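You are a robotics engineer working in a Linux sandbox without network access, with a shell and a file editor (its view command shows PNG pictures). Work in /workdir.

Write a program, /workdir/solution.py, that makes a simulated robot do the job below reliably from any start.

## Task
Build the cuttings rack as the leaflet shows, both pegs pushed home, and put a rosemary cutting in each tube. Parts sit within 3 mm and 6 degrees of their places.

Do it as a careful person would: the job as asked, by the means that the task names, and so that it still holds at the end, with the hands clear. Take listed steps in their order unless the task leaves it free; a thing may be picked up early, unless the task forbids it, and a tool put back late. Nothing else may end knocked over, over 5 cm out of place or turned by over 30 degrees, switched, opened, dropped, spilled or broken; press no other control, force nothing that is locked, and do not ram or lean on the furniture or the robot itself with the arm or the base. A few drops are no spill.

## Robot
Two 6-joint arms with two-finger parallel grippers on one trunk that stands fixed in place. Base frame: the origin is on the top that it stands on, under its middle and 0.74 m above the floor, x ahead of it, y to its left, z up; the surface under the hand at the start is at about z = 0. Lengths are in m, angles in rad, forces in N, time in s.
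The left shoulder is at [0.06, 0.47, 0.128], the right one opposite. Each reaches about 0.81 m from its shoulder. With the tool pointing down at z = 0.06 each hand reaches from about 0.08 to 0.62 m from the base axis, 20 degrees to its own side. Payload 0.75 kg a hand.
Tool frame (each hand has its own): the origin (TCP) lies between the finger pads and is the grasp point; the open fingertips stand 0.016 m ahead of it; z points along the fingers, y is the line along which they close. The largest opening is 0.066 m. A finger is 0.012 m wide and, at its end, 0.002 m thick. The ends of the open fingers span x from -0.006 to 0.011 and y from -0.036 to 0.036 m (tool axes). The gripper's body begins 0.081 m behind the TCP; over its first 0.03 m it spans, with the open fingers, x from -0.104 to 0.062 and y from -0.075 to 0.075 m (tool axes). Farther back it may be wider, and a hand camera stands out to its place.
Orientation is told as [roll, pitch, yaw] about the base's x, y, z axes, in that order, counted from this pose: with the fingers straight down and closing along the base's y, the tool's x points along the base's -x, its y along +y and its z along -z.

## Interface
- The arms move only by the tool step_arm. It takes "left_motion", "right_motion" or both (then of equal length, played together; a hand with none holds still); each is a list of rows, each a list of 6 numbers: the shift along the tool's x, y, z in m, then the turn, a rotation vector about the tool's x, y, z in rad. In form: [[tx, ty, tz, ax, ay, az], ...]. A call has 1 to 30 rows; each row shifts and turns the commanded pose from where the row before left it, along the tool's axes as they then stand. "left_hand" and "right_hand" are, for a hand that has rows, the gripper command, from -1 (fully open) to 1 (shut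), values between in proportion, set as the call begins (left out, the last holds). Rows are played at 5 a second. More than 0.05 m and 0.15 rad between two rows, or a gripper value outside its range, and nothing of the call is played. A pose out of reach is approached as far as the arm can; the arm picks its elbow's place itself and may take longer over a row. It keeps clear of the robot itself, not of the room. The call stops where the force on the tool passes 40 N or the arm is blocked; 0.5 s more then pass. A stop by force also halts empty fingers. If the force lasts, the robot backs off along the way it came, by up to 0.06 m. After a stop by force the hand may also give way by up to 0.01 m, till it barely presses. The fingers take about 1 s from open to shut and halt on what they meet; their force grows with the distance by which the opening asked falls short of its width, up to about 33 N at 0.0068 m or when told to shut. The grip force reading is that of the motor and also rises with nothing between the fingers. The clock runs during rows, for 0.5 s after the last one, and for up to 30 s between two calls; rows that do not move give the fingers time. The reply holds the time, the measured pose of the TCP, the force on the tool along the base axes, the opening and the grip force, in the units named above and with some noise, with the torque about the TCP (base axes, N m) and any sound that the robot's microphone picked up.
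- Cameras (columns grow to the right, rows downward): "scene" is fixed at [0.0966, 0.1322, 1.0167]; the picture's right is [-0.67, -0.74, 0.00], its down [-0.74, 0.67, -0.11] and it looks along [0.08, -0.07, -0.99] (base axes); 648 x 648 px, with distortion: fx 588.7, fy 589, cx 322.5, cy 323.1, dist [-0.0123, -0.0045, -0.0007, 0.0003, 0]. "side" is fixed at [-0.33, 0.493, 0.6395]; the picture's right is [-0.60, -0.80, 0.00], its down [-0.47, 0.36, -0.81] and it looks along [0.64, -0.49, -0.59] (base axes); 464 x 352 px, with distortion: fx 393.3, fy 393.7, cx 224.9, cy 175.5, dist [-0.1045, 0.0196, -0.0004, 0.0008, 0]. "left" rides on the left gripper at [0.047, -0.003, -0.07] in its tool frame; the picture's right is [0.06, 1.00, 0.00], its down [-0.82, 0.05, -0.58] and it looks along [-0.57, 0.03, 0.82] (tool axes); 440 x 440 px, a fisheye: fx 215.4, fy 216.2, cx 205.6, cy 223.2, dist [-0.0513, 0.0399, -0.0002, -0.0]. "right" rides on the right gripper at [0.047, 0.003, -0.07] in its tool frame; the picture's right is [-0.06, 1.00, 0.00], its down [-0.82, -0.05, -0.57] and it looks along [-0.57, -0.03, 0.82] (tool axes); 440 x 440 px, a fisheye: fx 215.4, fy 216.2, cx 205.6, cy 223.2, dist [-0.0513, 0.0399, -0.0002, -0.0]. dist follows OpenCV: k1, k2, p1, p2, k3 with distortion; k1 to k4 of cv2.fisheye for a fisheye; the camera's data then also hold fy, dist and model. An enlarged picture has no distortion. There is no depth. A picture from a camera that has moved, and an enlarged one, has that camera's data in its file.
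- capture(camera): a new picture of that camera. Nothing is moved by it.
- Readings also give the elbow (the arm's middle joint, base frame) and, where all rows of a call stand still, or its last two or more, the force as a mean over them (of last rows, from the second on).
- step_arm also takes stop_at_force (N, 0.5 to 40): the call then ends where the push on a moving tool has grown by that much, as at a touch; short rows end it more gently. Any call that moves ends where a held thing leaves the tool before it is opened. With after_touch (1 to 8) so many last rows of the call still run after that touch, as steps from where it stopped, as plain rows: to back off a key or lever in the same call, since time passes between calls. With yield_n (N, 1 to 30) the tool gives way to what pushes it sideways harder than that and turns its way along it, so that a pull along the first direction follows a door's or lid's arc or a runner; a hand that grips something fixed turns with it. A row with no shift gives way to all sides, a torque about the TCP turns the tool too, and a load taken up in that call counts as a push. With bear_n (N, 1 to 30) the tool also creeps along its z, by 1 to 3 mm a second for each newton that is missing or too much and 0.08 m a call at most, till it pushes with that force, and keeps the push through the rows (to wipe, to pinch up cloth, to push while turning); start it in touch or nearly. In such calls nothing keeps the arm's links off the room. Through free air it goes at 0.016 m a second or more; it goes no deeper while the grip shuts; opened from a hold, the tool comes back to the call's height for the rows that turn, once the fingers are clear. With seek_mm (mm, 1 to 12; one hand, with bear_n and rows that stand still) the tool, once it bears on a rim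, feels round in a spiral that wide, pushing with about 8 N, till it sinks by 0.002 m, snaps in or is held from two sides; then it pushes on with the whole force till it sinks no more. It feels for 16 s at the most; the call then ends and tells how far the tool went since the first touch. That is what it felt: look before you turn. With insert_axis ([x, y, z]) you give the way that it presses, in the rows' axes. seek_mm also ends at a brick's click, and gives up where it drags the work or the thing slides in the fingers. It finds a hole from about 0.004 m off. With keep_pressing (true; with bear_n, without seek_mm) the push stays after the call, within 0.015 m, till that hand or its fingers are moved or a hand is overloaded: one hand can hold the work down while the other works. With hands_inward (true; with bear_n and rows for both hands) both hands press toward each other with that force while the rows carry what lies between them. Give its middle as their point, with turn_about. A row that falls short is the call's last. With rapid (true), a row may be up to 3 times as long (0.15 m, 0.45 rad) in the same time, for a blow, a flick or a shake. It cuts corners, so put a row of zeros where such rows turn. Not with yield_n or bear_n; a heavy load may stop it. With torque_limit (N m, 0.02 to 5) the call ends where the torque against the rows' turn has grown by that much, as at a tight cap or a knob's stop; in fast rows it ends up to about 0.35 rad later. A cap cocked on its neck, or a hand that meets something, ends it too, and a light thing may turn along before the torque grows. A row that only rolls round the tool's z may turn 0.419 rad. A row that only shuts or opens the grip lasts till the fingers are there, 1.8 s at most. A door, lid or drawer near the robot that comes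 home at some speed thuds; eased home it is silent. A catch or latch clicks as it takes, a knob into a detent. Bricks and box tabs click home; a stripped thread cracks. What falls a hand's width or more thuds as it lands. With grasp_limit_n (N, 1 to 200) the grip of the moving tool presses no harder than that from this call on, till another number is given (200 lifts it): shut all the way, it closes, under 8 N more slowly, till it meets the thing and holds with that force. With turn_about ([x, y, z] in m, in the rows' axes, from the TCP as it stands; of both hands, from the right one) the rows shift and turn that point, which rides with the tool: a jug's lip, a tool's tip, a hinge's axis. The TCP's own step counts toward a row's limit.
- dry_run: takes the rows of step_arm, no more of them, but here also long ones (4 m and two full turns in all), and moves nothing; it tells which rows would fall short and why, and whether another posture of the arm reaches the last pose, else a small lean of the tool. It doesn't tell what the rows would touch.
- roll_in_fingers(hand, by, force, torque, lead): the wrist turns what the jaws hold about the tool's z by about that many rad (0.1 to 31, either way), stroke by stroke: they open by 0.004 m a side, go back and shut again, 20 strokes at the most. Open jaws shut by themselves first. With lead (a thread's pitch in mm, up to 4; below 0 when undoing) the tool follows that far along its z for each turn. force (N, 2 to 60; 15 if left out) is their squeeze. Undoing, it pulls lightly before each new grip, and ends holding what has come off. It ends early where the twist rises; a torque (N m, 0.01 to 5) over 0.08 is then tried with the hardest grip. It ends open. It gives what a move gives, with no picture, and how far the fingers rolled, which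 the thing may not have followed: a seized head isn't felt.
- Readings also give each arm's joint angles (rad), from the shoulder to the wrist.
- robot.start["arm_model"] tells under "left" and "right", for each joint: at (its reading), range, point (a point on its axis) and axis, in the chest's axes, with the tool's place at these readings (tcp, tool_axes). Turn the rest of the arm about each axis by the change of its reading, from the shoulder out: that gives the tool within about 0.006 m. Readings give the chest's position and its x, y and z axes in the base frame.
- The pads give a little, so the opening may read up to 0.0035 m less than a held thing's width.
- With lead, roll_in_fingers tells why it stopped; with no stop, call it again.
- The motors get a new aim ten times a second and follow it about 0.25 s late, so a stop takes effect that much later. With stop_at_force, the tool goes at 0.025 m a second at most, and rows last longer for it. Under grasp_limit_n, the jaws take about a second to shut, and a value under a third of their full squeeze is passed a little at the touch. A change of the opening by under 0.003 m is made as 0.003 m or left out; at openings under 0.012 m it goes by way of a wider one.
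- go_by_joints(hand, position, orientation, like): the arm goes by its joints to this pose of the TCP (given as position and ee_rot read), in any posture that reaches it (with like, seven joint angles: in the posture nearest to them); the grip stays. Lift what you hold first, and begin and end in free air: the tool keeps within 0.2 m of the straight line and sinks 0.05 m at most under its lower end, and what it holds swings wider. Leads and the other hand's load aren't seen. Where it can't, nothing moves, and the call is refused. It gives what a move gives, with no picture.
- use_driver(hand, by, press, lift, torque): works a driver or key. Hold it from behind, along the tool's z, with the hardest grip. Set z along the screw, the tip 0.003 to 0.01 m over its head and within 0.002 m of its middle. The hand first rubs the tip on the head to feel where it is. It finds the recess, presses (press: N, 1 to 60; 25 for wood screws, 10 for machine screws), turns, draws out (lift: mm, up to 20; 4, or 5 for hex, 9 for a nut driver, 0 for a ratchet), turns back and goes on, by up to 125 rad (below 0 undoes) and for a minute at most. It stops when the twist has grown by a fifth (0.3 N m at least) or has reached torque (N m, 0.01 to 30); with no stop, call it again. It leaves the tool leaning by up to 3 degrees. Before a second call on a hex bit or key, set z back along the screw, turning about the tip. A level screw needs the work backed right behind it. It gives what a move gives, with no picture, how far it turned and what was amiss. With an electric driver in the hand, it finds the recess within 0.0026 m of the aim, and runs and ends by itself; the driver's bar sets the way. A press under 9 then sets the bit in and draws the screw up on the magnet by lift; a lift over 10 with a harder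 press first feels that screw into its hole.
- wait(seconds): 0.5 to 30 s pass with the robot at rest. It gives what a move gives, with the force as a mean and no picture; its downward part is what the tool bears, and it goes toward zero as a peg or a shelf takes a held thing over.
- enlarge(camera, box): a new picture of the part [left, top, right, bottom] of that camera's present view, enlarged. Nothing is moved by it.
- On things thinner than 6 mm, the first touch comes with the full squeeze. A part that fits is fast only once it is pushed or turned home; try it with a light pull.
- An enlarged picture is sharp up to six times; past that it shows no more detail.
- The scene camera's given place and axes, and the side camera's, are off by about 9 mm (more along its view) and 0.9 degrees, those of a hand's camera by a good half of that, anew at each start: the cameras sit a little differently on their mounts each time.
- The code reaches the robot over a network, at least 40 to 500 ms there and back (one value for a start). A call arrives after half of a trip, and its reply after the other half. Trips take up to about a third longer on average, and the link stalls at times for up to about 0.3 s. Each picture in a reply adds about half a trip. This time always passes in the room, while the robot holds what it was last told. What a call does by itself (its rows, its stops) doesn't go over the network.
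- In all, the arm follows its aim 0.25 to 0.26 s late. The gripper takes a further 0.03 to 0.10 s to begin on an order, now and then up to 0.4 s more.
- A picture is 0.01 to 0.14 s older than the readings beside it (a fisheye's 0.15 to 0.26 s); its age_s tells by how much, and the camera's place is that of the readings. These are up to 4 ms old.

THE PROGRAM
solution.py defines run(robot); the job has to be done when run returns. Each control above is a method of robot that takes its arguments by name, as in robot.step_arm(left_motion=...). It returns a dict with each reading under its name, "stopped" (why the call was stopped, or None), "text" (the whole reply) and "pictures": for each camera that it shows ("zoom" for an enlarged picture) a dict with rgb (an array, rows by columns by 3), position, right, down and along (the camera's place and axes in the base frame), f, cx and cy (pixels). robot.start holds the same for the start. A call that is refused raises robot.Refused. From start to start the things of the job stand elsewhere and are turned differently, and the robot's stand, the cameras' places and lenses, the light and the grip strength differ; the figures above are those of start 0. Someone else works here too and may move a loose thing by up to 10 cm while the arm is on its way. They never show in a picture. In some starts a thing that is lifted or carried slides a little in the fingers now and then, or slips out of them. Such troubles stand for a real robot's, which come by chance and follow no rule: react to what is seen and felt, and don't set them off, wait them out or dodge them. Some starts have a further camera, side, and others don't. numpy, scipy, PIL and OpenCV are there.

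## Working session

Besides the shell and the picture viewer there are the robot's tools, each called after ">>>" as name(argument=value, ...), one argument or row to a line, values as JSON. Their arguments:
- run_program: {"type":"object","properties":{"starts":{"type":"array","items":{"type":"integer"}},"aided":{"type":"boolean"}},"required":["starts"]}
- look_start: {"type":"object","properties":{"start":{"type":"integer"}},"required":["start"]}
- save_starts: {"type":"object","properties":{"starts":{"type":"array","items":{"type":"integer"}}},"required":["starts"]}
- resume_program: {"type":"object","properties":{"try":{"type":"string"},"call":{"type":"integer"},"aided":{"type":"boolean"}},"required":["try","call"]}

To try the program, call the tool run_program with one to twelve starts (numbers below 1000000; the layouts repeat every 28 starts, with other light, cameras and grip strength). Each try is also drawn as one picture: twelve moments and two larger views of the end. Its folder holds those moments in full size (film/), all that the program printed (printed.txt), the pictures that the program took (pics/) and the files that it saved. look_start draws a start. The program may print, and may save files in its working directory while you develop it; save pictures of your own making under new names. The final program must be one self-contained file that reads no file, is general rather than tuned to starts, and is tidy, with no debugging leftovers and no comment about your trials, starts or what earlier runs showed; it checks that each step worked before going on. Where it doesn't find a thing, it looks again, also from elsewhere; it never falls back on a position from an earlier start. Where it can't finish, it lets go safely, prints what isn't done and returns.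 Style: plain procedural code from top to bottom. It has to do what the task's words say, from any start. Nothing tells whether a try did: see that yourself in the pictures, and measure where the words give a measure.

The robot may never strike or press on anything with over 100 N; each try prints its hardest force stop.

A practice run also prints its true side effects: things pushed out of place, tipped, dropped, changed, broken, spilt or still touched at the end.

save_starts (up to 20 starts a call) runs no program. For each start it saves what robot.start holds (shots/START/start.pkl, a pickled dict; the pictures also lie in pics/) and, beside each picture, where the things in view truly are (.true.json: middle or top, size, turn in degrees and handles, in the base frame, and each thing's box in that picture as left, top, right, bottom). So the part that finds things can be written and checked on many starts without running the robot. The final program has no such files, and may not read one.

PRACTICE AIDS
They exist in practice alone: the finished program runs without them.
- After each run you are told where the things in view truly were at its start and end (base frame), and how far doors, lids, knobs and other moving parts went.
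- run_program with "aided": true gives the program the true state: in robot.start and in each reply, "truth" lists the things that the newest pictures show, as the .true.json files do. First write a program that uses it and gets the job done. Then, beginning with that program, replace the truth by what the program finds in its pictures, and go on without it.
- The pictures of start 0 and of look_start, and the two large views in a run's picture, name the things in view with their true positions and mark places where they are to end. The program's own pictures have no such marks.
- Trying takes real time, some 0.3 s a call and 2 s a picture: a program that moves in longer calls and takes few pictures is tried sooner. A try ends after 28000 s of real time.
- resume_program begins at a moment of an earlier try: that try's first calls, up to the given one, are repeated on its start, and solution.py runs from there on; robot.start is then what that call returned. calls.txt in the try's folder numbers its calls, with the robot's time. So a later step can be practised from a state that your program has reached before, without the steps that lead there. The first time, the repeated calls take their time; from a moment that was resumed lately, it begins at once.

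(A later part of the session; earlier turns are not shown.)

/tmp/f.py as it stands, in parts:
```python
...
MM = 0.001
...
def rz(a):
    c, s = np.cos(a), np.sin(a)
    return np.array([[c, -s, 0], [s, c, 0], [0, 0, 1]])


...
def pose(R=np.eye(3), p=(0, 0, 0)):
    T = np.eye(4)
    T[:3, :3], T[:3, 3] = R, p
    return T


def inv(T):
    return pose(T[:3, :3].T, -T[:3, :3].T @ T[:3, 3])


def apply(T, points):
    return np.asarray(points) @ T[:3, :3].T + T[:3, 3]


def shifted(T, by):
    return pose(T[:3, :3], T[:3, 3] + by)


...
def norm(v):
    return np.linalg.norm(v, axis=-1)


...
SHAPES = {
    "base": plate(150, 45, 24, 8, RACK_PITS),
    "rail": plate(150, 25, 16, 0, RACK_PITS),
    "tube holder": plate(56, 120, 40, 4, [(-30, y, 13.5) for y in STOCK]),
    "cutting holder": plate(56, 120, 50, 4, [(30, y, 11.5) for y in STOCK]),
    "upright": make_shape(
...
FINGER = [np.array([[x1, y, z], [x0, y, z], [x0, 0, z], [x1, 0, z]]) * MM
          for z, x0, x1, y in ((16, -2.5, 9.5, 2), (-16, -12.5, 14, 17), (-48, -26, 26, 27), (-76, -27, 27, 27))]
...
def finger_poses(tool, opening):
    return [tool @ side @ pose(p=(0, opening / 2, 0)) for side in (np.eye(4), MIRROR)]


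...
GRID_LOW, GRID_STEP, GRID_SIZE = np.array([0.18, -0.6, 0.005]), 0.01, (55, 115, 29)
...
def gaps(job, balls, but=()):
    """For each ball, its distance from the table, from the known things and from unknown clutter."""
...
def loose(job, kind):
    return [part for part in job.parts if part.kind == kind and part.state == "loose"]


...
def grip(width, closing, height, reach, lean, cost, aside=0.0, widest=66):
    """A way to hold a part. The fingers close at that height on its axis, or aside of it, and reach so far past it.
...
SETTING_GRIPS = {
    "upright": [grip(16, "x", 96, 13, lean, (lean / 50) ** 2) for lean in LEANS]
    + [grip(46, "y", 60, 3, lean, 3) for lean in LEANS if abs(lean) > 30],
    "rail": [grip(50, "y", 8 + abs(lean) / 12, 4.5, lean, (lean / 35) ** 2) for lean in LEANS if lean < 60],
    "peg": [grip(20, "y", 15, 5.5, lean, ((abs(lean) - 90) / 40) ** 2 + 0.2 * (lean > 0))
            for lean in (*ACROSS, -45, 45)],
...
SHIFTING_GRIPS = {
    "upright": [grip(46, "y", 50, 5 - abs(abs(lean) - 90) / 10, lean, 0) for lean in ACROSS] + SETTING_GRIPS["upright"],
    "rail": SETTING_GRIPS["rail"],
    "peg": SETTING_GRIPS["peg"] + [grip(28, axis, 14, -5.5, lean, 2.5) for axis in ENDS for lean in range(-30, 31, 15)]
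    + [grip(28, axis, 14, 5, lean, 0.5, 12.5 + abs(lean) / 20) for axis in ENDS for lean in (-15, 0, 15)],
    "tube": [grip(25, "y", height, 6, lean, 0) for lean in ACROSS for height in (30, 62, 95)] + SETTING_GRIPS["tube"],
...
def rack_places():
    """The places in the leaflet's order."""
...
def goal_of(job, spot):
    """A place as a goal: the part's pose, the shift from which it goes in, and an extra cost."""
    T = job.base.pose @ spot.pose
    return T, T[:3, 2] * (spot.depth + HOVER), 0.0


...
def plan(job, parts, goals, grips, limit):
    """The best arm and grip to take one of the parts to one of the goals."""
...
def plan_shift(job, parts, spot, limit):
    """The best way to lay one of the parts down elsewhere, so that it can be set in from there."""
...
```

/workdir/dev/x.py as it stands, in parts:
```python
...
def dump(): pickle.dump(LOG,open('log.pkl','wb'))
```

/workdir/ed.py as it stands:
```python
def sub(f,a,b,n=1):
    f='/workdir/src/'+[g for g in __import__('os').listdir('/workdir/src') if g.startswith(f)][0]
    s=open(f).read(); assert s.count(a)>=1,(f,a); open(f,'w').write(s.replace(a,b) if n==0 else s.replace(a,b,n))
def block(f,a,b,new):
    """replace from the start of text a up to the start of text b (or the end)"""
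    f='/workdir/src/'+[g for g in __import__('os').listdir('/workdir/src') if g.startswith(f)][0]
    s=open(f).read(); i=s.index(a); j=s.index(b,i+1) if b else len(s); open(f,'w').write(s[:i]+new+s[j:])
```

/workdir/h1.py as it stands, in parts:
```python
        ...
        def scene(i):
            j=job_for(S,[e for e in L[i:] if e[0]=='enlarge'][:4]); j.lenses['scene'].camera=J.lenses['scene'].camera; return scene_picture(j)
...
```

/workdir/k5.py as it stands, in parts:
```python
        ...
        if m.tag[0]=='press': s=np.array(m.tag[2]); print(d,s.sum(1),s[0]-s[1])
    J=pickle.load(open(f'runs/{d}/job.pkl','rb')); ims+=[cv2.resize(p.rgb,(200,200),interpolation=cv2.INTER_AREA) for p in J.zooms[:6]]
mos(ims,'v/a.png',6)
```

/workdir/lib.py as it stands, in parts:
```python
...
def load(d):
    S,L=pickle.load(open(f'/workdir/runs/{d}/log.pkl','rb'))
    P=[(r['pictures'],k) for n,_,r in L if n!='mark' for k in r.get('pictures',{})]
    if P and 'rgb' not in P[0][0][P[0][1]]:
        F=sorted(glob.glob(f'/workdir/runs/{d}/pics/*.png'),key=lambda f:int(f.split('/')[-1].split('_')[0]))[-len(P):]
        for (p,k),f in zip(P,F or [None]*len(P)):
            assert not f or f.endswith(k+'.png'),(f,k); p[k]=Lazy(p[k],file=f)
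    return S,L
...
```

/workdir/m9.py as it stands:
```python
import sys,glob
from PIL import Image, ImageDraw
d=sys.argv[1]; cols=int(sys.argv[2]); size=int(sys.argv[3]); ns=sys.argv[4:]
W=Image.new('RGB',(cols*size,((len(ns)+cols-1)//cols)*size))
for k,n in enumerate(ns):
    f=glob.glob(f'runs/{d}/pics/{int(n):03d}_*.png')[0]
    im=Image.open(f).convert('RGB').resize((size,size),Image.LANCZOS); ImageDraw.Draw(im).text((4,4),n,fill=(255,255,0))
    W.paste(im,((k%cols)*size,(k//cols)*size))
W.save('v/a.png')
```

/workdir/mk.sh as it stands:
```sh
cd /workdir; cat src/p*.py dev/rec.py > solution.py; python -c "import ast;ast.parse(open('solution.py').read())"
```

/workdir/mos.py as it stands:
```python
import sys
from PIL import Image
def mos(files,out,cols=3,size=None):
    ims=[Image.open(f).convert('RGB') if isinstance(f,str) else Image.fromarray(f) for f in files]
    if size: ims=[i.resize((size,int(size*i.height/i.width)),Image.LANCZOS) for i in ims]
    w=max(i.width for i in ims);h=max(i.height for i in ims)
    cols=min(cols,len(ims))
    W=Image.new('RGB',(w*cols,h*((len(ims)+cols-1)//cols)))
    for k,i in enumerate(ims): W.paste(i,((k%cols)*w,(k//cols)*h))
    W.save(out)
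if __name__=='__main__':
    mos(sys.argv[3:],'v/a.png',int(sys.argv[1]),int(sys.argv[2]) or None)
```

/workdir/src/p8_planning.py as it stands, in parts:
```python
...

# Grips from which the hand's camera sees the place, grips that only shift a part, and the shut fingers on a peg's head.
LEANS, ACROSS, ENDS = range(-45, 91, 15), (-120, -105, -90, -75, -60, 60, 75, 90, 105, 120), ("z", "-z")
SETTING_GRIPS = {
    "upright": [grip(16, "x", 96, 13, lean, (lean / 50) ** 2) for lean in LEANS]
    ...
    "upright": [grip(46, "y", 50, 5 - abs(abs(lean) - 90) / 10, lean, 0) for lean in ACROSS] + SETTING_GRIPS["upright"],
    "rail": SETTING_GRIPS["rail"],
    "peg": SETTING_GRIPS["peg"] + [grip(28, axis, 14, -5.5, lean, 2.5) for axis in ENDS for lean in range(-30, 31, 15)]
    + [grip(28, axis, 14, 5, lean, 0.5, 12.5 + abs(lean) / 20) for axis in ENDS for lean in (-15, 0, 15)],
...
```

```bash
cd /workdir && ls shots | tr '\n' ' '; ls shots/1 shots/1/pics; python - <<'E'
import json,glob
f=glob.glob('shots/1/pics/*scene.true.json')[0]
d=json.load(open(f)); 
for t in (d if isinstance(d,list) else d.get('things',d)): print({k:v for k,v in t.items() if k!='box'})
E
for f in n*.py; do echo "== $f"; head -c 300 $f; echo; done
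```

```text
0 1 10 11 12 13 135 14 15 16 17 18 19 2 20 21 22 23 24 25 26 27 3 4 5 6 7 8 9 shots/1:
pics
start.pkl

shots/1/pics:
000_left.json
000_left.png
000_left.true.json
000_right.json
000_right.png
000_right.true.json
000_scene.json
000_scene.png
000_scene.true.json
000_side.json
000_side.png
000_side.true.json
{'name': 'slate base', 'centre': [0.275, 0.048, 0.012], 'size': [0.3, 0.09, 0.024], 'yaw': 98.0, 'tilt': 0, 'foot_top_z': [0.0, 0.024]}
{'name': 'oak rail', 'centre': [0.121, 0.065, 0.008], 'size': [0.3, 0.05, 0.016], 'yaw': -82.0, 'tilt': 0, 'foot_top_z': [0.0, 0.016]}
{'name': 'oak upright', 'centre': [0.326, 0.265, 0.081], 'size': [0.016, 0.046, 0.113], 'yaw': -90.0, 'tilt': 0, 'foot_top_z': [0.024, 0.137]}
{'name': 'walnut peg', 'centre': [0.205, 0.269, 0.05], 'size': [0.02, 0.08, 0.02], 'yaw': -86.0, 'tilt': 0, 'foot_top_z': [0.04, 0.06]}
{'name': 'clear tube', 'centre': [0.176, 0.325, 0.067], 'size': [0.025, 0.025, 0.125], 'yaw': -90.0, 'tilt': 0, 'foot_top_z': [0.004, 0.129]}
{'name': 'clear tube', 'centre': [0.236, 0.325, 0.067], 'size': [0.025, 0.025, 0.125], 'yaw': -90.0, 'tilt': 0, 'foot_top_z': [0.004, 0.129]}
{'name': 'clear tube', 'centre': [0.296, 0.325, 0.067], 'size': [0.025, 0.025, 0.125], 'yaw': -90.0, 'tilt': 0, 'foot_top_z': [0.004, 0.129]}
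{'name': 'clear tube', 'centre': [0.356, 0.325, 0.067], 'size': [0.025, 0.025, 0.125], 'yaw': -90.0, 'tilt': 0, 'foot_top_z': [0.004, 0.129]}
{'name': 'oak upright', 'centre': [0.326, -0.165, 0.091], 'size': [0.016, 0.046, 0.113], 'yaw': -90.0, 'tilt': 0, 'foot_top_z': [0.034, 0.147]}
{'name': 'walnut peg', 'centre': [0.221, -0.182, 0.06], 'size': [0.02, 0.08, 0.02], 'yaw': -89.0, 'tilt': 0, 'foot_top_z': [0.05, 0.07]}
{'name': 'corked cutting', 'centre': [0.313, -0.267, 0.014], 'size': [0.029, 0.029, 0.097], 'yaw': -79.0, 'tilt': 90, 'foot_top_z': [-0.003, 0.031]}
{'name': 'corked cutting', 'centre': [0.029, -0.15, 0.015], 'size': [0.029, 0.029, 0.097], 'yaw': 85.0, 'tilt': 90, 'foot_top_z': [0.0, 0.029]}
{'name': 'corked cutting', 'centre': [0.123, -0.297, 0.015], 'size': [0.029, 0.029, 0.097], 'yaw': 106.0, 'tilt': 90, 'foot_top_z': [0.0, 0.029]}
{'name': 'corked cutting', 'centre': [0.112, -0.211, 0.015], 'size': [0.029, 0.029, 0.097], 'yaw': 163.0, 'tilt': 90, 'foot_top_z': [0.0, 0.029]}
{'name': 'tank strainer', 'centre': [0.384, -0.445, 0.016], 'size': [0.059, 0.059, 0.031], 'yaw': -90.0, 'tilt': 0, 'foot_top_z': [0.0, 0.031]}
{'name': 'tank lid', 'centre': [0.389, -0.535, 0.015], 'size': [0.059, 0.059, 0.03], 'yaw': -90.0, 'tilt': 0, 'foot_top_z': [0.0, 0.03]}
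== n1.py
from lib import *
def job_at(m):
    job=Record(parts=[],places=rack_places(),arms=[],mast=np.eye(4),height_doubt=0.001)
    for k,s,P in m.state['parts']:
        p=make_part(k,P); p.state=s; job.parts.append(p)
    job.base=[p for p in job.parts if p.kind=='base'][0]
    for spot in job.places:
  
== n2.py
from n1 import *
tube=SHAPES['tube']; top=tube.points[:,2]>0.1
SHAPES['rim']=Record(**{**vars(tube),'points':tube.points[top],'ways':tube.ways[top],'flanks':[]})
SHAPES['top']=Record(**{**vars(tube),'points':tube.points[top],'ways':tube.ways[top],'flanks':[(0.0125,0.096,0.0125,0.125)]})
def sup(job,
== n3.py
from n1 import *
import json
a=np.linspace(0,2*np.pi,24,endpoint=False); RIM=np.column_stack([0.0117*np.cos(a),0.0117*np.sin(a),0*a+0.1245])
def glassy(job,pic,T,but):
    P=apply(T,RIM); seen=in_sight(pic,P,solids(job,but))
    if seen.sum()<6: return [np.nan]*3
    c=sample(chroma(pic),project(pic
== n4.py
from m4 import *
from n3 import glassy
lib.DEBUG=lambda *a:None
out=[]
for d in sys.argv[2:]:
    job=last_job(d); S,L=load(d); sc=scenes(d)
    # truth at each scene survey
    tr=[]; last=S.get('truth')
    for n,k,r in L:
        if n=='enlarge' and k.get('camera')=='scene': tr.append(r.get('trut
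== n5.py
from n1 import *
out=[]
for d in sys.argv[2:]:
    seen=set()
    for m in states(d):
        if m.tag[0]=='seat' and m.n not in seen and m.pic is not None:
            seen.add(m.n); job=job_at(m)
            if any(s=='held' for _,s,_ in m.state['parts']): continue
            for k,spot in enumer
== n6.py
import pickle,numpy as np
np.set_printoptions(precision=2,suppress=True,linewidth=200)
R0=pickle.load(open('n3a.pkl','rb'))+pickle.load(open('n3b.pkl','rb'))
for w in ('upright','rail','peg','cutting'):
  R=[r for r in R0 if r[2]==w]; print(w,len(R))
  for f in ([lambda r:r[4]]+[lambda r:r[6],lambda
== n7.py
from lib import *
import json,lib
lib.DEBUG=lambda *a:print('     ',*a)
S=pickle.load(open('shots/135/start.pkl','rb')); arm=make_arm(S,'left',-1); m0=arm.mount.copy()
def P(n,op):
    f=f'runs/035_start135/pics/{n:03d}_left.png'; j=json.load(open(f[:-3]+'json')); j['rgb']=cv2.imread(f)[...,::-1].co
== n8.py
from n1 import *
import lib
got=[]; lib.DEBUG=lambda *a:got.append(a)
tot=low=0
for d in sys.argv[1:]:
    for m in states(d):
        if m.tag[0]=='grip' and m.tag[1]=='tube' and len(m.tag[2])>2:
                low+=1; job=job_at(m); arm=m.arm; arm.held=make_part('tube',np.eye(4)); job.arms=[arm]
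```

```bash
cd /workdir && cp -r src src_bak10 && grep -l "true.json" *.py | tr '\n' ' '; for f in $(grep -l "true.json" *.py); do if grep -q "plan" $f; then echo "== $f"; wc -l $f; fi; done; ls runs/*/job.pkl | tr '\n' ' ' | sed 's/runs\///g; s/\/job.pkl//g'; sed -n 1,22p src/p6_finding.py
```

```text
c7.py k2.py 013_start2 013_start3 014_start2 015_start2 017_start7 018_start7 019_start11 019_start18 019_start2 019_start3 019_start8 019_start9 020_start3 021_start29 021_start33 021_start36 021_start39 021_start40 021_start43 022_start39 023_start29 024_start38 024_start45 024_start47 024_start50 025_start51 025_start52 025_start54 025_start55 025_start66 025_start73 025_start75 025_start78 026_start38 026_start45 026_start47 026_start50 026_start51 026_start55 027_start56 027_start58 027_start59 027_start61 027_start63 027_start65 028_start55 028_start56 028_start61 028_start65 029_start55 029_start56 029_start61 030_start57 030_start62 030_start64 030_start67 030_start69 030_start71 030_start72 030_start74 030_start78 032_start112 033_start112 033_start119 033_start120 033_start121 033_start122 033_start123 034_start124 034_start125 034_start126 034_start127 034_start128 034_start129 034_start130 034_start131 037_start152 037_start163 # ---------------------------------------------------------------- finding things

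def middle_of(shape, T):
    return apply(T, (shape.low + shape.high) / 2)


def size_of(shape):
    return norm(shape.high - shape.low) / 2


def views_of(pics, things, others, margin=0.02):
    """A view for each picture and each thing (shape, pose), with whatever may hide that thing."""
    return [(cut_out(pic, middle_of(shape, T), size_of(shape) + margin), shape,
             [*others, *(other for other in things if other[1] is not T)]) for pic in pics for shape, T in things]


def fit_things(pics, things, others, spread, frame=None):
    """Fits things as one rigid body. spread is the doubt in shift and turn, along the axes of the frame."""
    frame = pose(p=middle_of(*things[0])) if frame is None else frame
    views = views_of(pics, things, others, 0.015 + 3 * max(spread[:3]))

    def change(x):
```

```bash
cd /workdir && cat > o1.py <<'E'
# cache one state per layout: uprights set, rail loose
from lib import *
import os
out={}
for d in sorted([f.split('/')[1] for f in glob.glob('runs/*/job.pkl')],reverse=True):
    lay=int(d.split('start')[1])%28
    if lay in out or d<'021': continue
    try:
        S,L=pickle.load(open(f'runs/{d}/log.pkl','rb')); J=pickle.load(open(f'runs/{d}/job.pkl','rb'))
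    except Exception as e: print(d,e); continue
    for n,k,r in L:
        if n=='mark':
            P=r['parts']
            if sum(a=='upright' and s=='set' for a,s,_ in P)==2 and any(a=='rail' and s=='loose' for a,s,_ in P):
                out[lay]=(d,r,J.clutter,getattr(J,'mast',np.eye(4))); break
print(sorted(out),[v[0] for v in out.values()])
pickle.dump(out,open('o1.pkl','wb'))
E
time python o1.py
cat > o2.py <<'E'
from lib import *
import lib
ST=pickle.load(open('/workdir/o1.pkl','rb'))
def job_of(lay):
    d,st,clutter,mast=ST[lay]
    job=Record(robot=None,slack=0.0,tried=[],mast=mast,arms=[Record(**{**a,'stops':[],'held':None}) for a in st['arms']],places=rack_places(),height_doubt=0.001,clutter=clutter if clutter.shape==GRID_SIZE else np.ones(GRID_SIZE),rng=np.random.default_rng(0),
        parts=[Record(kind=k,shape=SHAPES[k],state=s,pose=T.copy()) for k,s,T in st['parts'] if s!='lost'])
    job.base=[p for p in job.parts if p.kind=='base'][0]
    for s in job.places:
        for p in job.parts:
            if p.state=='set' and p.kind==s.kind and norm((job.base.pose@s.pose-p.pose)[:3,3])<0.02: s.part=p
    return job
def ladder(job,parts,spot):
    for k,(limit, slack) in enumerate(((10.0, 0.0), (30.0, 0.0), (30.0, 0.002), (30.0, 0.004))):
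        job.slack = slack
        direct = plan(job, parts, [goal_of(job, spot)], SETTING_GRIPS, limit)
        shift = plan_shift(job, parts, spot, direct.cost - 2) if direct.cost > 3.5 else Record(arm=None)
        if shift.arm: return 'shift',k,shift
        if direct.arm: return 'direct',k,direct
    return 'none',4,None
def moved(job,part,rng,turn=0.1):
    T0=part.pose
    for _ in range(300):
        a=rng.uniform(0,2*np.pi); r=rng.uniform(0.04,0.1)
        T=shifted(T0@pose(rz(rng.normal()*turn)),np.array([np.cos(a),np.sin(a),0])*r)
        b=np.insert(apply(T,part.shape.points),3,0,1)
        if gaps(job,b,[part])[1].min()>0.004 and b[:,0].min()>-0.04 and b[:,0].max()<0.6: return T
if __name__=='__main__':
    res=[]
    for lay in sorted(ST)[int(sys.argv[1])::2]:
        job=job_of(lay); rail=loose(job,'rail')[0]; T0=rail.pose; rng=np.random.default_rng(lay); row=[]
        for i in range(int(sys.argv[2])):
            rail.pose=T0; T=moved(job,rail,rng)
            if T is None: continue
            rail.pose=T; t=time.time(); how,k,c=ladder(job,[rail],job.places[2])
            row.append('%s%d%s(%.0f,%.0f)%s'%(how[0],k,'h' if c and c.hold.width<0.04 else '',*T[:2,3]*1000,'%.0f'%c.cost if c else '')); res.append((how,k))
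        print(lay,' '.join(row),flush=True)
    from collections import Counter; print(Counter(res))
E
(OMP_NUM_THREADS=1 timeout 500 python o2.py 0 6 > o2a.txt & OMP_NUM_THREADS=1 timeout 500 python o2.py 1 6 > o2b.txt; wait); cat o2a.txt o2b.txt
```

```text
[0, 1, 2, 5, 6, 7, 8, 9, 10, 11, 12, 13, 14, 15, 16, 17, 18, 19, 22, 23, 24, 26, 27] ['037_start163', '037_start152', '034_start130', '034_start129', '034_start128', '034_start127', '034_start126', '034_start125', '033_start123', '033_start122', '033_start121', '033_start120', '033_start119', '033_start112', '030_start78', '030_start62', '030_start57', '027_start58', '025_start75', '025_start55', '025_start54', '025_start52', '021_start33']
0 d0(409,81)0 d0(336,72)0 d0(424,80)0 d0(398,63)0 d0(430,101)0 d0(421,96)0
2 d0(472,118)0 d0(425,117)0 d0(443,102)0 d0(433,122)0 d0(461,65)0 d0(442,105)0
6 d0(368,69)7 d0(422,70)0 d2(366,67)3 d0(423,129)0 d0(424,71)0 d0(421,69)0
8 d0(366,44)0 d0(373,46)0 d0(333,29)0 d2(318,34)3 d2(318,35)3 d0(365,22)0
10 d0(375,-29)0 d0(436,-20)0 d0(423,-26)0 d0(404,-30)0 d0(443,-26)0 d0(447,-10)1
12 d0(428,240)0 d0(449,181)0 d0(436,244)0 d0(400,243)0 d0(424,226)0 d0(346,188)0
14 d0(270,-20)0 d0(293,15)0 d0(326,-20)0 d0(381,-19)0 d0(348,-33)0 d0(341,-34)0
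16 d0(411,23)1 d0(406,38)0 d0(406,31)0 d0(408,-19)1 d0(400,36)0 d0(401,35)0
18 d0(306,42)2 d0(406,28)0 d0(372,19)0 d0(342,18)0 d0(341,46)0 d0(337,57)0
22 d0(416,224)0 d0(399,231)0 d0(413,234)0 d0(424,219)0 d0(404,229)0 d0(418,225)0
24 d0(388,28)0 d0(396,46)0 d0(422,22)0 d0(349,10)0 d0(389,16)0 d0(328,14)0
27 d0(443,108)0 d0(424,79)0 d0(354,90)0 d0(355,69)0 d0(431,98)0 d0(422,79)0
Counter({('direct', 0): 69, ('direct', 2): 3})
1 d0(164,45)0 d0(66,140)0 d0(62,78)0 d0(95,132)0 d0(100,113)0 d0(102,154)0
5 d0(395,24)0 d0(383,21)0 d0(398,24)0 d0(460,77)0 d0(385,-1)0 d0(386,-25)3
7 d0(442,-138)0 d0(441,-104)0 d0(422,-76)0 d0(431,-79)0 d0(430,-82)0 d0(436,-76)0
9 d0(433,-27)0 d0(402,-29)0 d0(429,33)1 d0(386,-26)0 d0(438,31)1 d0(379,-25)0
11 d0(321,15)0 d0(361,-37)0 d0(323,27)0 d0(335,13)0 d0(307,27)0 d0(329,4)0
13 d0(311,-15)0 d0(399,6)0 d0(300,-19)0 d0(402,26)0 d0(363,-28)0 d0(396,-20)0
15 d0(418,116)0 d0(433,82)0 d0(323,129)0 d0(292,110)0 d0(309,78)0 d0(311,130)0
17 d0(458,69)2 d0(442,60)0 d0(428,60)0 d0(443,68)0 d0(413,66)0 d0(414,62)0
19 d0(349,115)1 d0(433,117)0 d0(425,64)0 d0(363,127)0
23 d0(414,229)0 d0(390,188)0 d0(419,191)0 d0(420,173)0 d0(330,165)0 d0(332,166)0
26 d0(412,-32)0 d0(433,-45)0 d0(466,-29)0 d0(458,48)1 d0(415,-27)0 d0(450,-71)0
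Counter({('direct', 0): 64})
real	0m5.687s
user	0m3.798s
sys	0m0.927s
```

```bash
cd /workdir && cat > o3.py <<'E'
from o2 import *
job=job_of(1); rail=loose(job,'rail')[0]; print(job.mast[:3,3],rail.pose[:3,3],yaw(rail.pose),job.base.pose[:3,3]); off=job.mast[:3,3]*[1,1,0]
for y in (-60,-30,0,13,30,60):
    row=[]
    for x in (80,89,100,110,120,140,180,195):
        rail.pose=pose(rz(np.radians(-81)),off+[x*MM,y*MM,0]); b=np.insert(apply(rail.pose,rail.shape.points),3,0,1)
        if gaps(job,b,[rail])[1].min()<-0.003: row.append('-'); continue
        how,k,c=ladder(job,[rail],job.places[2]); row.append('%s%d%s:%s'%(how[0],k,'h' if c and c.hold.width<0.04 else '','%.0f'%c.cost if c else ''))
    print(y,' '.join('%-8s'%r for r in row),flush=True)
E
time python o3.py
```

```text
[-0.014 -0.002 -0.   ] [0.108 0.064 0.   ] -81.81372708226134 [0.262 0.046 0.   ]
-60 -        -        -        -        -        -        -        -       
-30 -        -        -        -        -        -        -        -       
0 n4:      n4:      d0:5     -        -        -        -        -       
13 n4:      n4:      d0:6     d0:2     d0:1     d0:0     d0:0     d0:7    
30 n4:      n4:      d0:6     d0:2     d0:0     d0:0     d0:0     d2:3    
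60 d0:3     d0:3     d0:1     d0:0     d0:0     d0:0     d0:0     d3:7    
real	0m23.141s
user	0m23.184s
sys	0m0.115s
```

```bash
cd /workdir && python - <<'E'
from lib import *
rail=SHAPES['rail']
# room of the fingers in the two middle holes, for several grips
for lean,height,reach,aside in ((0,12,4,0),(0,12,5,0),(15,12,4,0),(-15,12,4,0),(30,13,3,0),(-30,13,3,0),(30,13,3,-1),(-30,13,3,1),(22,13,4,0),(-22,13,4,0)):
    h=grip(30,'x',height,reach,lean,0,aside); tool=inv(h.in_tool); row=[]
    for op in (46,40,36,33,31,30,29):
        P=np.vstack([apply(T,np.linspace(FINGER[0][k],FINGER[1][k],200)) for T in finger_poses(tool,op*MM) for k in range(4)]); P=P[P[:,2]<0.016]
        row.append(13.4-1000*np.hypot(np.abs(P[:,0])-0.026,P[:,1]).max())
    tips=apply(tool,FINGER[0][:2])*1000
    print(lean,height,reach,aside,np.array(row),'tips z',tips[:,2],'y range',P[:,1].min()*1000,P[:,1].max()*1000)
E
```

```text
0 12 4 0 [ 4.422  3.026  1.755  0.678 -0.086 -0.478 -0.878] tips z [8. 8.] y range -7.108040201005025 8.462311557788945
0 12 5 0 [ 4.089  2.779  1.534  0.475 -0.277 -0.664 -1.059] tips z [7. 7.] y range -7.243718592964824 8.76381909547739
15 12 4 0 [ 1.976  1.123  0.031 -0.917 -1.599 -1.953 -2.315] tips z [9.689 6.583] y range -6.830831138144492 10.710715302989197
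-15 12 4 0 [ 3.961  2.836  1.585  0.522 -0.233 -0.621 -1.017] tips z [6.583 9.689] y range -8.694903355304485 7.086865340785553
30 13 3 0 [-0.399 -0.909 -1.856 -2.693 -3.303 -3.622 -3.949] tips z [13.402  7.402] y range -6.696152422706632 12.990218014859042
-30 13 3 0 [ 2.244  1.398  0.283 -0.682 -1.375 -1.735 -2.102] tips z [ 7.402 13.402] y range -10.395180861103661 6.69615242270663
30 13 3 -1 [ 1.126  0.425 -0.613 -1.52  -2.176 -2.517 -2.867] tips z [13.902  7.902] y range -7.5621778264910695 11.504588238264445
-30 13 3 1 [ 3.531  2.476  1.262  0.225 -0.514 -0.895 -1.283] tips z [ 7.902 13.902] y range -9.129213460997011 7.562177826491068
22 13 4 0 [ 1.343  0.58  -0.469 -1.385 -2.047 -2.391 -2.743] tips z [11.539  7.044] y range -7.0615295010643715 11.329143931518184
-22 13 4 0 [ 3.484  2.433  1.223  0.189 -0.548 -0.928 -1.315] tips z [ 7.044 11.539] y range -9.180573814521816 7.061529501064372
```

```bash
cd /workdir && python - <<'E'
from ed import *
sub('p8','''    "rail": SETTING_GRIPS["rail"],
''','''    "rail": SETTING_GRIPS["rail"] + [grip(32, "x", 12, 4, lean, 2, -0.7 - lean / 20) for lean in range(-30, 31, 15)],
''')
sub('p8','''# Grips from which the hand's camera sees the place, grips that only shift a part, and the shut fingers on a peg's head.
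''','''# Grips from which the hand's camera sees the place, grips that only shift a part, and the shut fingers on a peg's head.
# A rail with no room at its sides is shifted with the fingers in its two middle holes.
''')
E
python - <<'E'
from lib import *
for h in SHIFTING_GRIPS['rail'][-5:]:
    tool=inv(h.in_tool); row=[]
    for op in (48,42,38,35,33,32,31,30):
        P=np.vstack([apply(T,np.linspace(FINGER[0][k],FINGER[1][k],200)) for T in finger_poses(tool,op*MM) for k in range(4)]); P=P[P[:,2]<0.016]
        row.append(13.4-1000*np.hypot(np.abs(P[:,0])-0.026,P[:,1]).max())
    tips=apply(tool,FINGER[0][:2])*1000
    print(np.array(row),'tips z',tips[:,2],'y range',P[:,1].min()*1000,P[:,1].max()*1000)
E
time python o3.py
```

```text
[ 1.538  1.949  0.945  0.044 -0.614 -0.957 -1.31  -1.671] tips z [ 5.936 11.936] y range -10.30220102796219 7.888972745734182
[ 3.571  3.412  2.275  1.275  0.554  0.18  -0.202 -0.592] tips z [6.596 9.702] y range -8.64660706399003 7.135161632100007
[ 4.762  4.128  2.914  1.858  1.103  0.713  0.315 -0.089] tips z [8. 8.] y range -7.808040201005025 7.762311557788946
[ 3.189  3.07   1.967  0.992  0.286 -0.08  -0.455 -0.838] tips z [10.064  6.959] y range -8.231423586263643 9.039648467339827
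[ 0.386  0.904 -0.022 -0.862 -1.48  -1.804 -2.137 -2.479] tips z [12.636  6.636] y range -9.101408311032396 11.452408248467501
[-0.014 -0.002 -0.   ] [0.108 0.064 0.   ] -81.81372708226134 [0.262 0.046 0.   ]
-60 -        -        -        -        -        -        -        -       
-30 -        -        -        -        -        -        -        -       
0 s0h:2    s0h:2    s0h:2    -        -        -        -        -       
13 s0h:2    s0h:2    s0h:2    d0:2     d0:1     d0:0     d0:0     s0h:2   
30 s0h:2    s0h:2    s0h:2    d0:2     d0:0     d0:0     d0:0     s0h:2   
60 d0:3     d0:3     d0:1     d0:0     d0:0     d0:0     d0:0     s0h:2   
real	0m6.752s
user	0m6.813s
sys	0m0.094s
```

```bash
cd /workdir && python - <<'E'
from ed import *
sub('p8','''    "rail": SETTING_GRIPS["rail"] + [grip(32, "x", 12, 4, lean, 2, -0.7 - lean / 20) for lean in range(-30, 31, 15)],
''','''    "rail": SETTING_GRIPS["rail"]
    + [grip(31, "x", 12 + abs(lean) / 40, 4 - abs(lean) / 40, lean, 3 + abs(lean) / 20, -0.7 - lean / 17)
       for lean in (-25, -15, 0, 15, 25)],
''')
E
python - <<'E'
from lib import *
for h in SHIFTING_GRIPS['rail'][-5:]:
    tool=inv(h.in_tool); row=[]
    for op in (47,41,37,34,33,32,31,30):
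        P=np.vstack([apply(T,np.linspace(FINGER[0][k],FINGER[1][k],200)) for T in finger_poses(tool,op*MM) for k in range(4)]); P=P[P[:,2]<0.016]
        row.append(13.4-1000*np.hypot(np.abs(P[:,0])-0.026,P[:,1]).max())
    tips=apply(tool,FINGER[0][:2])*1000
    print(np.array(row),'tips z',tips[:,2],'y range',P[:,1].min()*1000,P[:,1].max()*1000)
E
sed -i "s/'h' if c and c.hold.width<0.04 else ''/'h%.1f%s'%(c.hold.cost,c.arm.name[0]) if c and c.hold.width<0.04 else ''/; s/%-8s/%-13s/" o3.py; python o3.py; grep -n "def build" -B2 -A22 src/pz_main.py | head -60; cat dev/x10.py | head -50
```

```text
[ 3.551  2.95   1.772  0.753  0.392  0.023 -0.355 -0.741] tips z [ 7.356 12.428] y range -8.88566606755463 7.56257347384065
[ 4.274  3.444  2.215  1.158  0.786  0.405  0.017 -0.379] tips z [ 7.368 10.474] y range -8.29851264812773 7.1313483976811165
[ 4.964  3.849  2.573  1.485  1.103  0.713  0.315 -0.089] tips z [8. 8.] y range -7.808040201005025 7.762311557788946
[ 4.007  3.227  2.021  0.981  0.614  0.238 -0.146 -0.537] tips z [10.836  7.73 ] y range -8.262209568417868 8.558071839301899
[ 3.136  2.588  1.446  0.452  0.1   -0.262 -0.632 -1.01 ] tips z [13.019  7.948] y range -8.831404375691962 9.308405569996124
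[-0.014 -0.002 -0.   ] [0.108 0.064 0.   ] -81.81372708226134 [0.262 0.046 0.   ]
-60 -             -             -             -             -             -             -             -            
-30 -             -             -             -             -             -             -             -            
0 s0h4.2l:4     s0h3.8l:4     d0:5          -             -             -             -             -            
13 s0h4.2l:4     s0h3.8l:4     s0h3.8l:4     d0:2          d0:1          d0:0          d0:0          s0h3.0l:3    
30 s0h4.2l:4     s0h3.8l:4     s0h3.8l:4     d0:2          d0:0          d0:0          d0:0          s0h3.0l:3    
60 d0:3          d0:3          d0:1          d0:0          d0:0          d0:0          d0:0          s0h3.0l:3    
203-
204-
205:def build(robot):
206-    start = robot.start
207-    job = Record(robot=robot, arms=[make_arm(start, "left", -1), make_arm(start, "right", 1)],
208-                 lenses={name: make_picture(data) for name, data in start["pictures"].items()},
209-                 parts=[], base=None, mast=np.eye(4), places=rack_places(), first_scene=None, height_doubt=0.01,
210-                 clutter=np.zeros(GRID_SIZE) + GRID_LOW[2] + GRID_STEP * np.arange(GRID_SIZE[2]) - 0.15,
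211-                 votes=np.zeros(np.prod(GRID_SIZE)), last_seen=np.array([0.3, 0.0, 0.0]),
212-                 tried=[], slack=0.0, ready=False, rng=np.random.default_rng(0))
213-    robot.job = job
214-    done = carry_out(job)
215-    for arm in job.arms:
216-        withdraw(job, arm)
217-    left = ", ".join(spot.kind for spot in job.places if spot.part is None) or "the last check of the seats and pegs"
218-    print("The rack is built and planted." if done else f"Not done: {left}.")
219-

_feed=feed; FORCED=[]
def feed(job,arm,spot,local):
    n=sum(s.kind=='tube' and s.part is not None for s in job.places)
    if spot.kind=='tube' and n==1 and 'drop' not in FORCED:
        FORCED.append('drop'); part=arm.held
        try: lay_down(job,arm,resting_goals(job,'tube',[RESTS['tube']]))
        except Setback as e: DEBUG('forced lay failed',e); put_aside(job,arm)
        part.state='lost'; part.pose=shifted(part.pose,np.array([0.08,0.05,0])); raise Setback('forced drop')
    if spot.kind=='tube' and n==2 and 'slide' not in FORCED:
        FORCED.append('slide'); goal=take_aim(job,arm,spot,local); off=job.base.pose[:3,0]*0.006
        for h in (104,95,89,82,70,62): bring(job,arm,shifted(goal,off),h*MM,h<95)
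        bring(job,arm,goal,0.112,True)
    return _feed(job,arm,spot,local)
```

```bash
cd /workdir && sh mk.sh && grep -n "DEBUG" src/p9*.py src/pz*.py | cut -c1-170
```

```text
src/p9_handling.py:31:    DEBUG('press', 'mouth', np.round(scores, 2).tolist(), tube.pose)
src/p9_handling.py:50:    DEBUG('look', part.kind, score, (T - part.pose)[:3, 3] * 1000, np.degrees(rotvec(T[:3, :3] @ part.pose[:3, :3].T)))
src/p9_handling.py:94:    DEBUG('grip', arm.held.kind, [round(float(f[1]), 2) for f in fits], (in_tool @ inv(arm.in_tool) @ pose(p=arm.hold.pad))[:3, 3] * 1000 - arm.hold
src/p9_handling.py:119:    DEBUG('rack', fit.support, fit.count, fit.x * [3, 3, 1.5, 0.11, 0.11, 1.1])
src/p9_handling.py:134:    DEBUG('seat', spot.kind, [round(float(f[0]), 2) for f in fits], max(fits, key=lambda fit: fit[0])[1], np.degrees(rotvec(max(fits, key=lambda fi
src/p9_handling.py:192:    DEBUG('arrive', miss * 1000)
src/p9_handling.py:196:    DEBUG('closed', arm.opening * 1000)
src/p9_handling.py:256:    DEBUG('taker', fit.support, fit.count, fit.x * [1, 1, 0.5, 0.17, 0.17, 0.23])
src/p9_handling.py:277:    DEBUG('bring', height * 1000, 'T' if touching else 'F', (inv(target) @ held_pose(arm))[:3, 3] * 1000, np.array(progress(job, arm, goal, height)
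src/p9_handling.py:323:            DEBUG('caught', spot.kind, progress(job, arm, goal, 0)[0] * 1000)
src/p9_handling.py:358:    DEBUG('press', arm.name, put.cost, [k for k, h in enumerate(PRESSES) if h is hold])
src/p9_handling.py:380:            DEBUG('push', height * 1000, (inv(tool_at(0) @ hold.in_tool) @ tool_pose(arm) @ hold.in_tool)[:3, 3] * 1000)
src/pz_main.py:23:            DEBUG('locate', kind, *fits[-1])
src/pz_main.py:65:    DEBUG('findrack', [round(float(f[0]), 2) for f in fits], (T - was)[:3, 3] * 1000)
src/pz_main.py:75:        DEBUG('survey', part.kind, score)
src/pz_main.py:156:        DEBUG('plan', spot.kind, job.slack * 1000, direct.arm and direct.arm.name, direct.cost, direct.arm and np.degrees(angle(direct.hold.in_tool[:3,
src/pz_main.py:189:            DEBUG('setback', setback)
```

>>> run_program(
  starts=[141,138],
  aided=true,
)

```text
start 141: the program ran to its end; ended at 1376 s after 691 calls; force stops 0; side effects: none; picture: runs/040_start141/film.png
truly, at the start (base frame, m): slate base middle [0.275, 0.048, 0.012], turned 98.0 degrees; oak rail middle [0.121, 0.065, 0.008], turned -82.0 degrees; oak upright middle [0.326, 0.265, 0.081], turned -90.0 degrees; walnut peg middle [0.205, 0.269, 0.05], turned -86.0 degrees; clear tube middle [0.176, 0.325, 0.067], turned -90.0 degrees; clear tube middle [0.236, 0.325, 0.067], turned -90.0 degrees; clear tube middle [0.296, 0.325, 0.067], turned -90.0 degrees; clear tube middle [0.356, 0.325, 0.067], turned -90.0 degrees; oak upright middle [0.326, -0.165, 0.091], turned -90.0 degrees; walnut peg middle [0.221, -0.182, 0.06], turned -89.0 degrees; corked cutting middle [0.313, -0.267, 0.014], turned -79.0 degrees; corked cutting middle [0.029, -0.15, 0.015], turned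 85.0 degrees; corked cutting middle [0.123, -0.297, 0.015], turned 106.0 degrees; corked cutting middle [0.112, -0.211, 0.015], turned 163.0 degrees; tank strainer middle [0.384, -0.445, 0.016], turned -90.0 degrees; tank lid middle [0.389, -0.535, 0.015], turned -90.0 degrees
truly, at the end (base frame, m): slate base middle [0.275, 0.048, 0.012], turned 98.0 degrees; oak rail middle [0.275, 0.047, 0.092], turned -82.0 degrees; oak upright middle [0.257, 0.171, 0.065], turned -82.0 degrees; walnut peg middle [0.271, 0.173, 0.104], turned 99.0 degrees; clear tube middle [0.264, 0.125, 0.071], turned -157.0 degrees; clear tube middle [0.271, 0.074, 0.071], turned -112.0 degrees; clear tube middle [0.278, 0.022, 0.071], turned -126.0 degrees; clear tube middle [0.287, -0.03, 0.071], turned -127.0 degrees; oak upright middle [0.293, -0.076, 0.065], turned -82.0 degrees; walnut peg middle [0.307, -0.074, 0.104], turned 98.0 degrees; corked cutting middle [0.287, -0.03, 0.138], turned -24.0 degrees; corked cutting middle [0.264, 0.125, 0.138], turned 121.0 degrees; corked cutting middle [0.271, 0.074, 0.138], turned 121.0 degrees; corked cutting middle [0.278, 0.022, 0.138], turned -150.0 degrees; waterer base middle [0.259, -0.7, 0.022], turned -90.0 degrees; pipe cross middle [0.234, -0.465, 0.021], turned -90.0 degrees
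The rack is built and planted.
t 1375.3 4280

start 138: the program ran to its end; ended at 1438 s after 691 calls; force stops 0; side effects: none; picture: runs/040_start138/film.png
truly, at the start (base frame, m): slate base middle [0.256, 0.0, 0.012], turned -90.0 degrees; oak rail middle [0.441, 0.011, 0.008], turned 90.0 degrees; oak upright middle [0.376, 0.215, 0.081], turned -90.0 degrees; walnut peg middle [0.276, 0.222, 0.05], turned -94.0 degrees; clear tube middle [0.226, 0.275, 0.067], turned -90.0 degrees; clear tube middle [0.286, 0.275, 0.067], turned -90.0 degrees; clear tube middle [0.346, 0.275, 0.067], turned -90.0 degrees; clear tube middle [0.406, 0.275, 0.067], turned -90.0 degrees; oak upright middle [0.376, -0.215, 0.091], turned -90.0 degrees; walnut peg middle [0.256, -0.23, 0.06], turned -79.0 degrees; corked cutting middle [0.354, -0.111, 0.015], turned 29.0 degrees; corked cutting middle [0.121, -0.023, 0.015], turned 54.0 degrees; corked cutting middle [0.122, -0.104, 0.015], turned -131.0 degrees; corked cutting middle [0.467, -0.291, 0.014], turned 166.0 degrees; rack leaflet middle [0.602, 0.037, 0.133], turned -89.0 degrees; water tank middle [0.399, -0.405, 0.05], turned -90.0 degrees
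truly, at the end (base frame, m): slate base middle [0.256, 0.0, 0.012], turned -90.0 degrees; oak rail middle [0.256, 0.0, 0.092], turned 90.0 degrees; oak upright middle [0.256, 0.125, 0.065], turned -90.0 degrees; walnut peg middle [0.242, 0.125, 0.104], turned -90.0 degrees; clear tube middle [0.256, 0.078, 0.071], turned -105.0 degrees; clear tube middle [0.255, -0.026, 0.071], turned -105.0 degrees; clear tube middle [0.257, 0.026, 0.071], turned 108.0 degrees; clear tube middle [0.256, -0.077, 0.071], turned -165.0 degrees; oak upright middle [0.256, -0.125, 0.065], turned -90.0 degrees; walnut peg middle [0.242, -0.125, 0.104], turned -90.0 degrees; corked cutting middle [0.256, -0.077, 0.138], turned 106.0 degrees; corked cutting middle [0.255, -0.027, 0.138], turned 115.0 degrees; corked cutting middle [0.257, 0.078, 0.138], turned -44.0 degrees; corked cutting middle [0.257, 0.026, 0.138], turned -115.0 degrees; pipe cross middle [0.284, -0.515, 0.021], turned -90.0 degrees; waterer base middle [0.309, -0.75, 0.022], turned -90.0 degrees
Setback: the peg is not where it was
Setback: the left arm cannot follow a straight line there
The rack is built and planted.
t 1437.7 4367
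```

```bash
cd /workdir; for f in runs/0[34]*/debug.txt; do python - "$f" <<'E'
import sys,re
f=sys.argv[1]
for l in open(f):
    if ' letters ' in l:
        d=eval(re.sub(r'np\.float\d+','',l.split('letters ')[1])); print(f.split('/')[1], {k:[round(float(x),2) for x in v] for k,v in d.items()})
E
done
```

```text
030_start57 {-1: [], 1: [1.66, 1.25, 1.32, 1.11, 1.11, 1.09]}
030_start62 {-1: [], 1: [2.08, 1.79, 1.97, 1.67, 1.81, 1.87, 1.6]}
030_start64 {-1: [], 1: [1.52, 1.72, 1.63, 2.14, 2.02]}
030_start67 {-1: [], 1: [1.52, 1.7, 1.99, 2.11, 1.99]}
030_start69 {-1: [], 1: [1.1, 1.1, 1.24, 1.13]}
030_start71 {-1: [1.94, 1.57, 1.69, 2.5], 1: [1.45]}
030_start72 {-1: [1.22], 1: [1.12, 1.13, 1.27]}
030_start74 {-1: [1.7, 1.62, 1.71, 1.96, 1.88], 1: []}
030_start78 {-1: [1.14, 1.15], 1: [1.2, 1.43]}
032_start112 {-1: [1.13, 1.16, 1.14, 1.15, 1.39], 1: [1.55, 1.81, 1.92]}
033_start112 {-1: [1.13, 1.17, 1.14, 1.15, 1.42], 1: [1.65, 1.83, 1.95]}
033_start119 {-1: [1.45, 1.53, 2.2, 1.7], 1: []}
033_start120 {-1: [], 1: [1.44, 1.62, 1.54, 1.91, 1.96]}
033_start121 {-1: [1.1, 1.1, 1.26, 1.11], 1: [1.77, 1.39, 1.79]}
033_start122 {-1: [1.85, 1.92, 1.72, 1.41, 1.89, 1.62], 1: []}
033_start123 {-1: [], 1: [1.49, 2.15, 2.01]}
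034_start124 {-1: [1.23, 1.26, 1.1, 1.14, 1.11, 1.08], 1: [1.24, 1.39, 1.41]}
034_start125 {-1: [], 1: [1.14, 1.13, 1.19, 1.11]}
034_start126 {-1: [], 1: [1.28, 1.34, 1.29, 1.51]}
034_start127 {-1: [1.82, 1.61, 1.67, 2.46], 1: [1.38]}
034_start128 {-1: [1.26, 1.18, 1.3], 1: [1.57]}
034_start129 {-1: [1.4, 1.22, 1.47, 1.65, 1.55], 1: []}
034_start130 {-1: [1.67, 1.72, 1.67, 2.11, 1.91], 1: []}
034_start131 {-1: [1.16, 1.24, 1.18, 1.13, 1.38, 1.12], 1: []}
037_start152 {-1: [2.19, 1.74, 2.04], 1: [1.29, 1.26, 1.11, 1.11, 1.1]}
037_start163 {-1: [1.61, 2.15, 1.73, 2.31], 1: [1.2, 1.34, 1.07]}
040_start138 {-1: [], 1: [1.23, 1.37, 1.43, 1.6]}
040_start141 {-1: [1.16, 1.08, 1.07, 1.07], 1: []}
```

```bash
cd /workdir && python m9.py 038_start138 6 290 13 16 18 21 23 26 28 31 37 39 42 45 49 52 54 57 7 9
```

```text
(no output)
```

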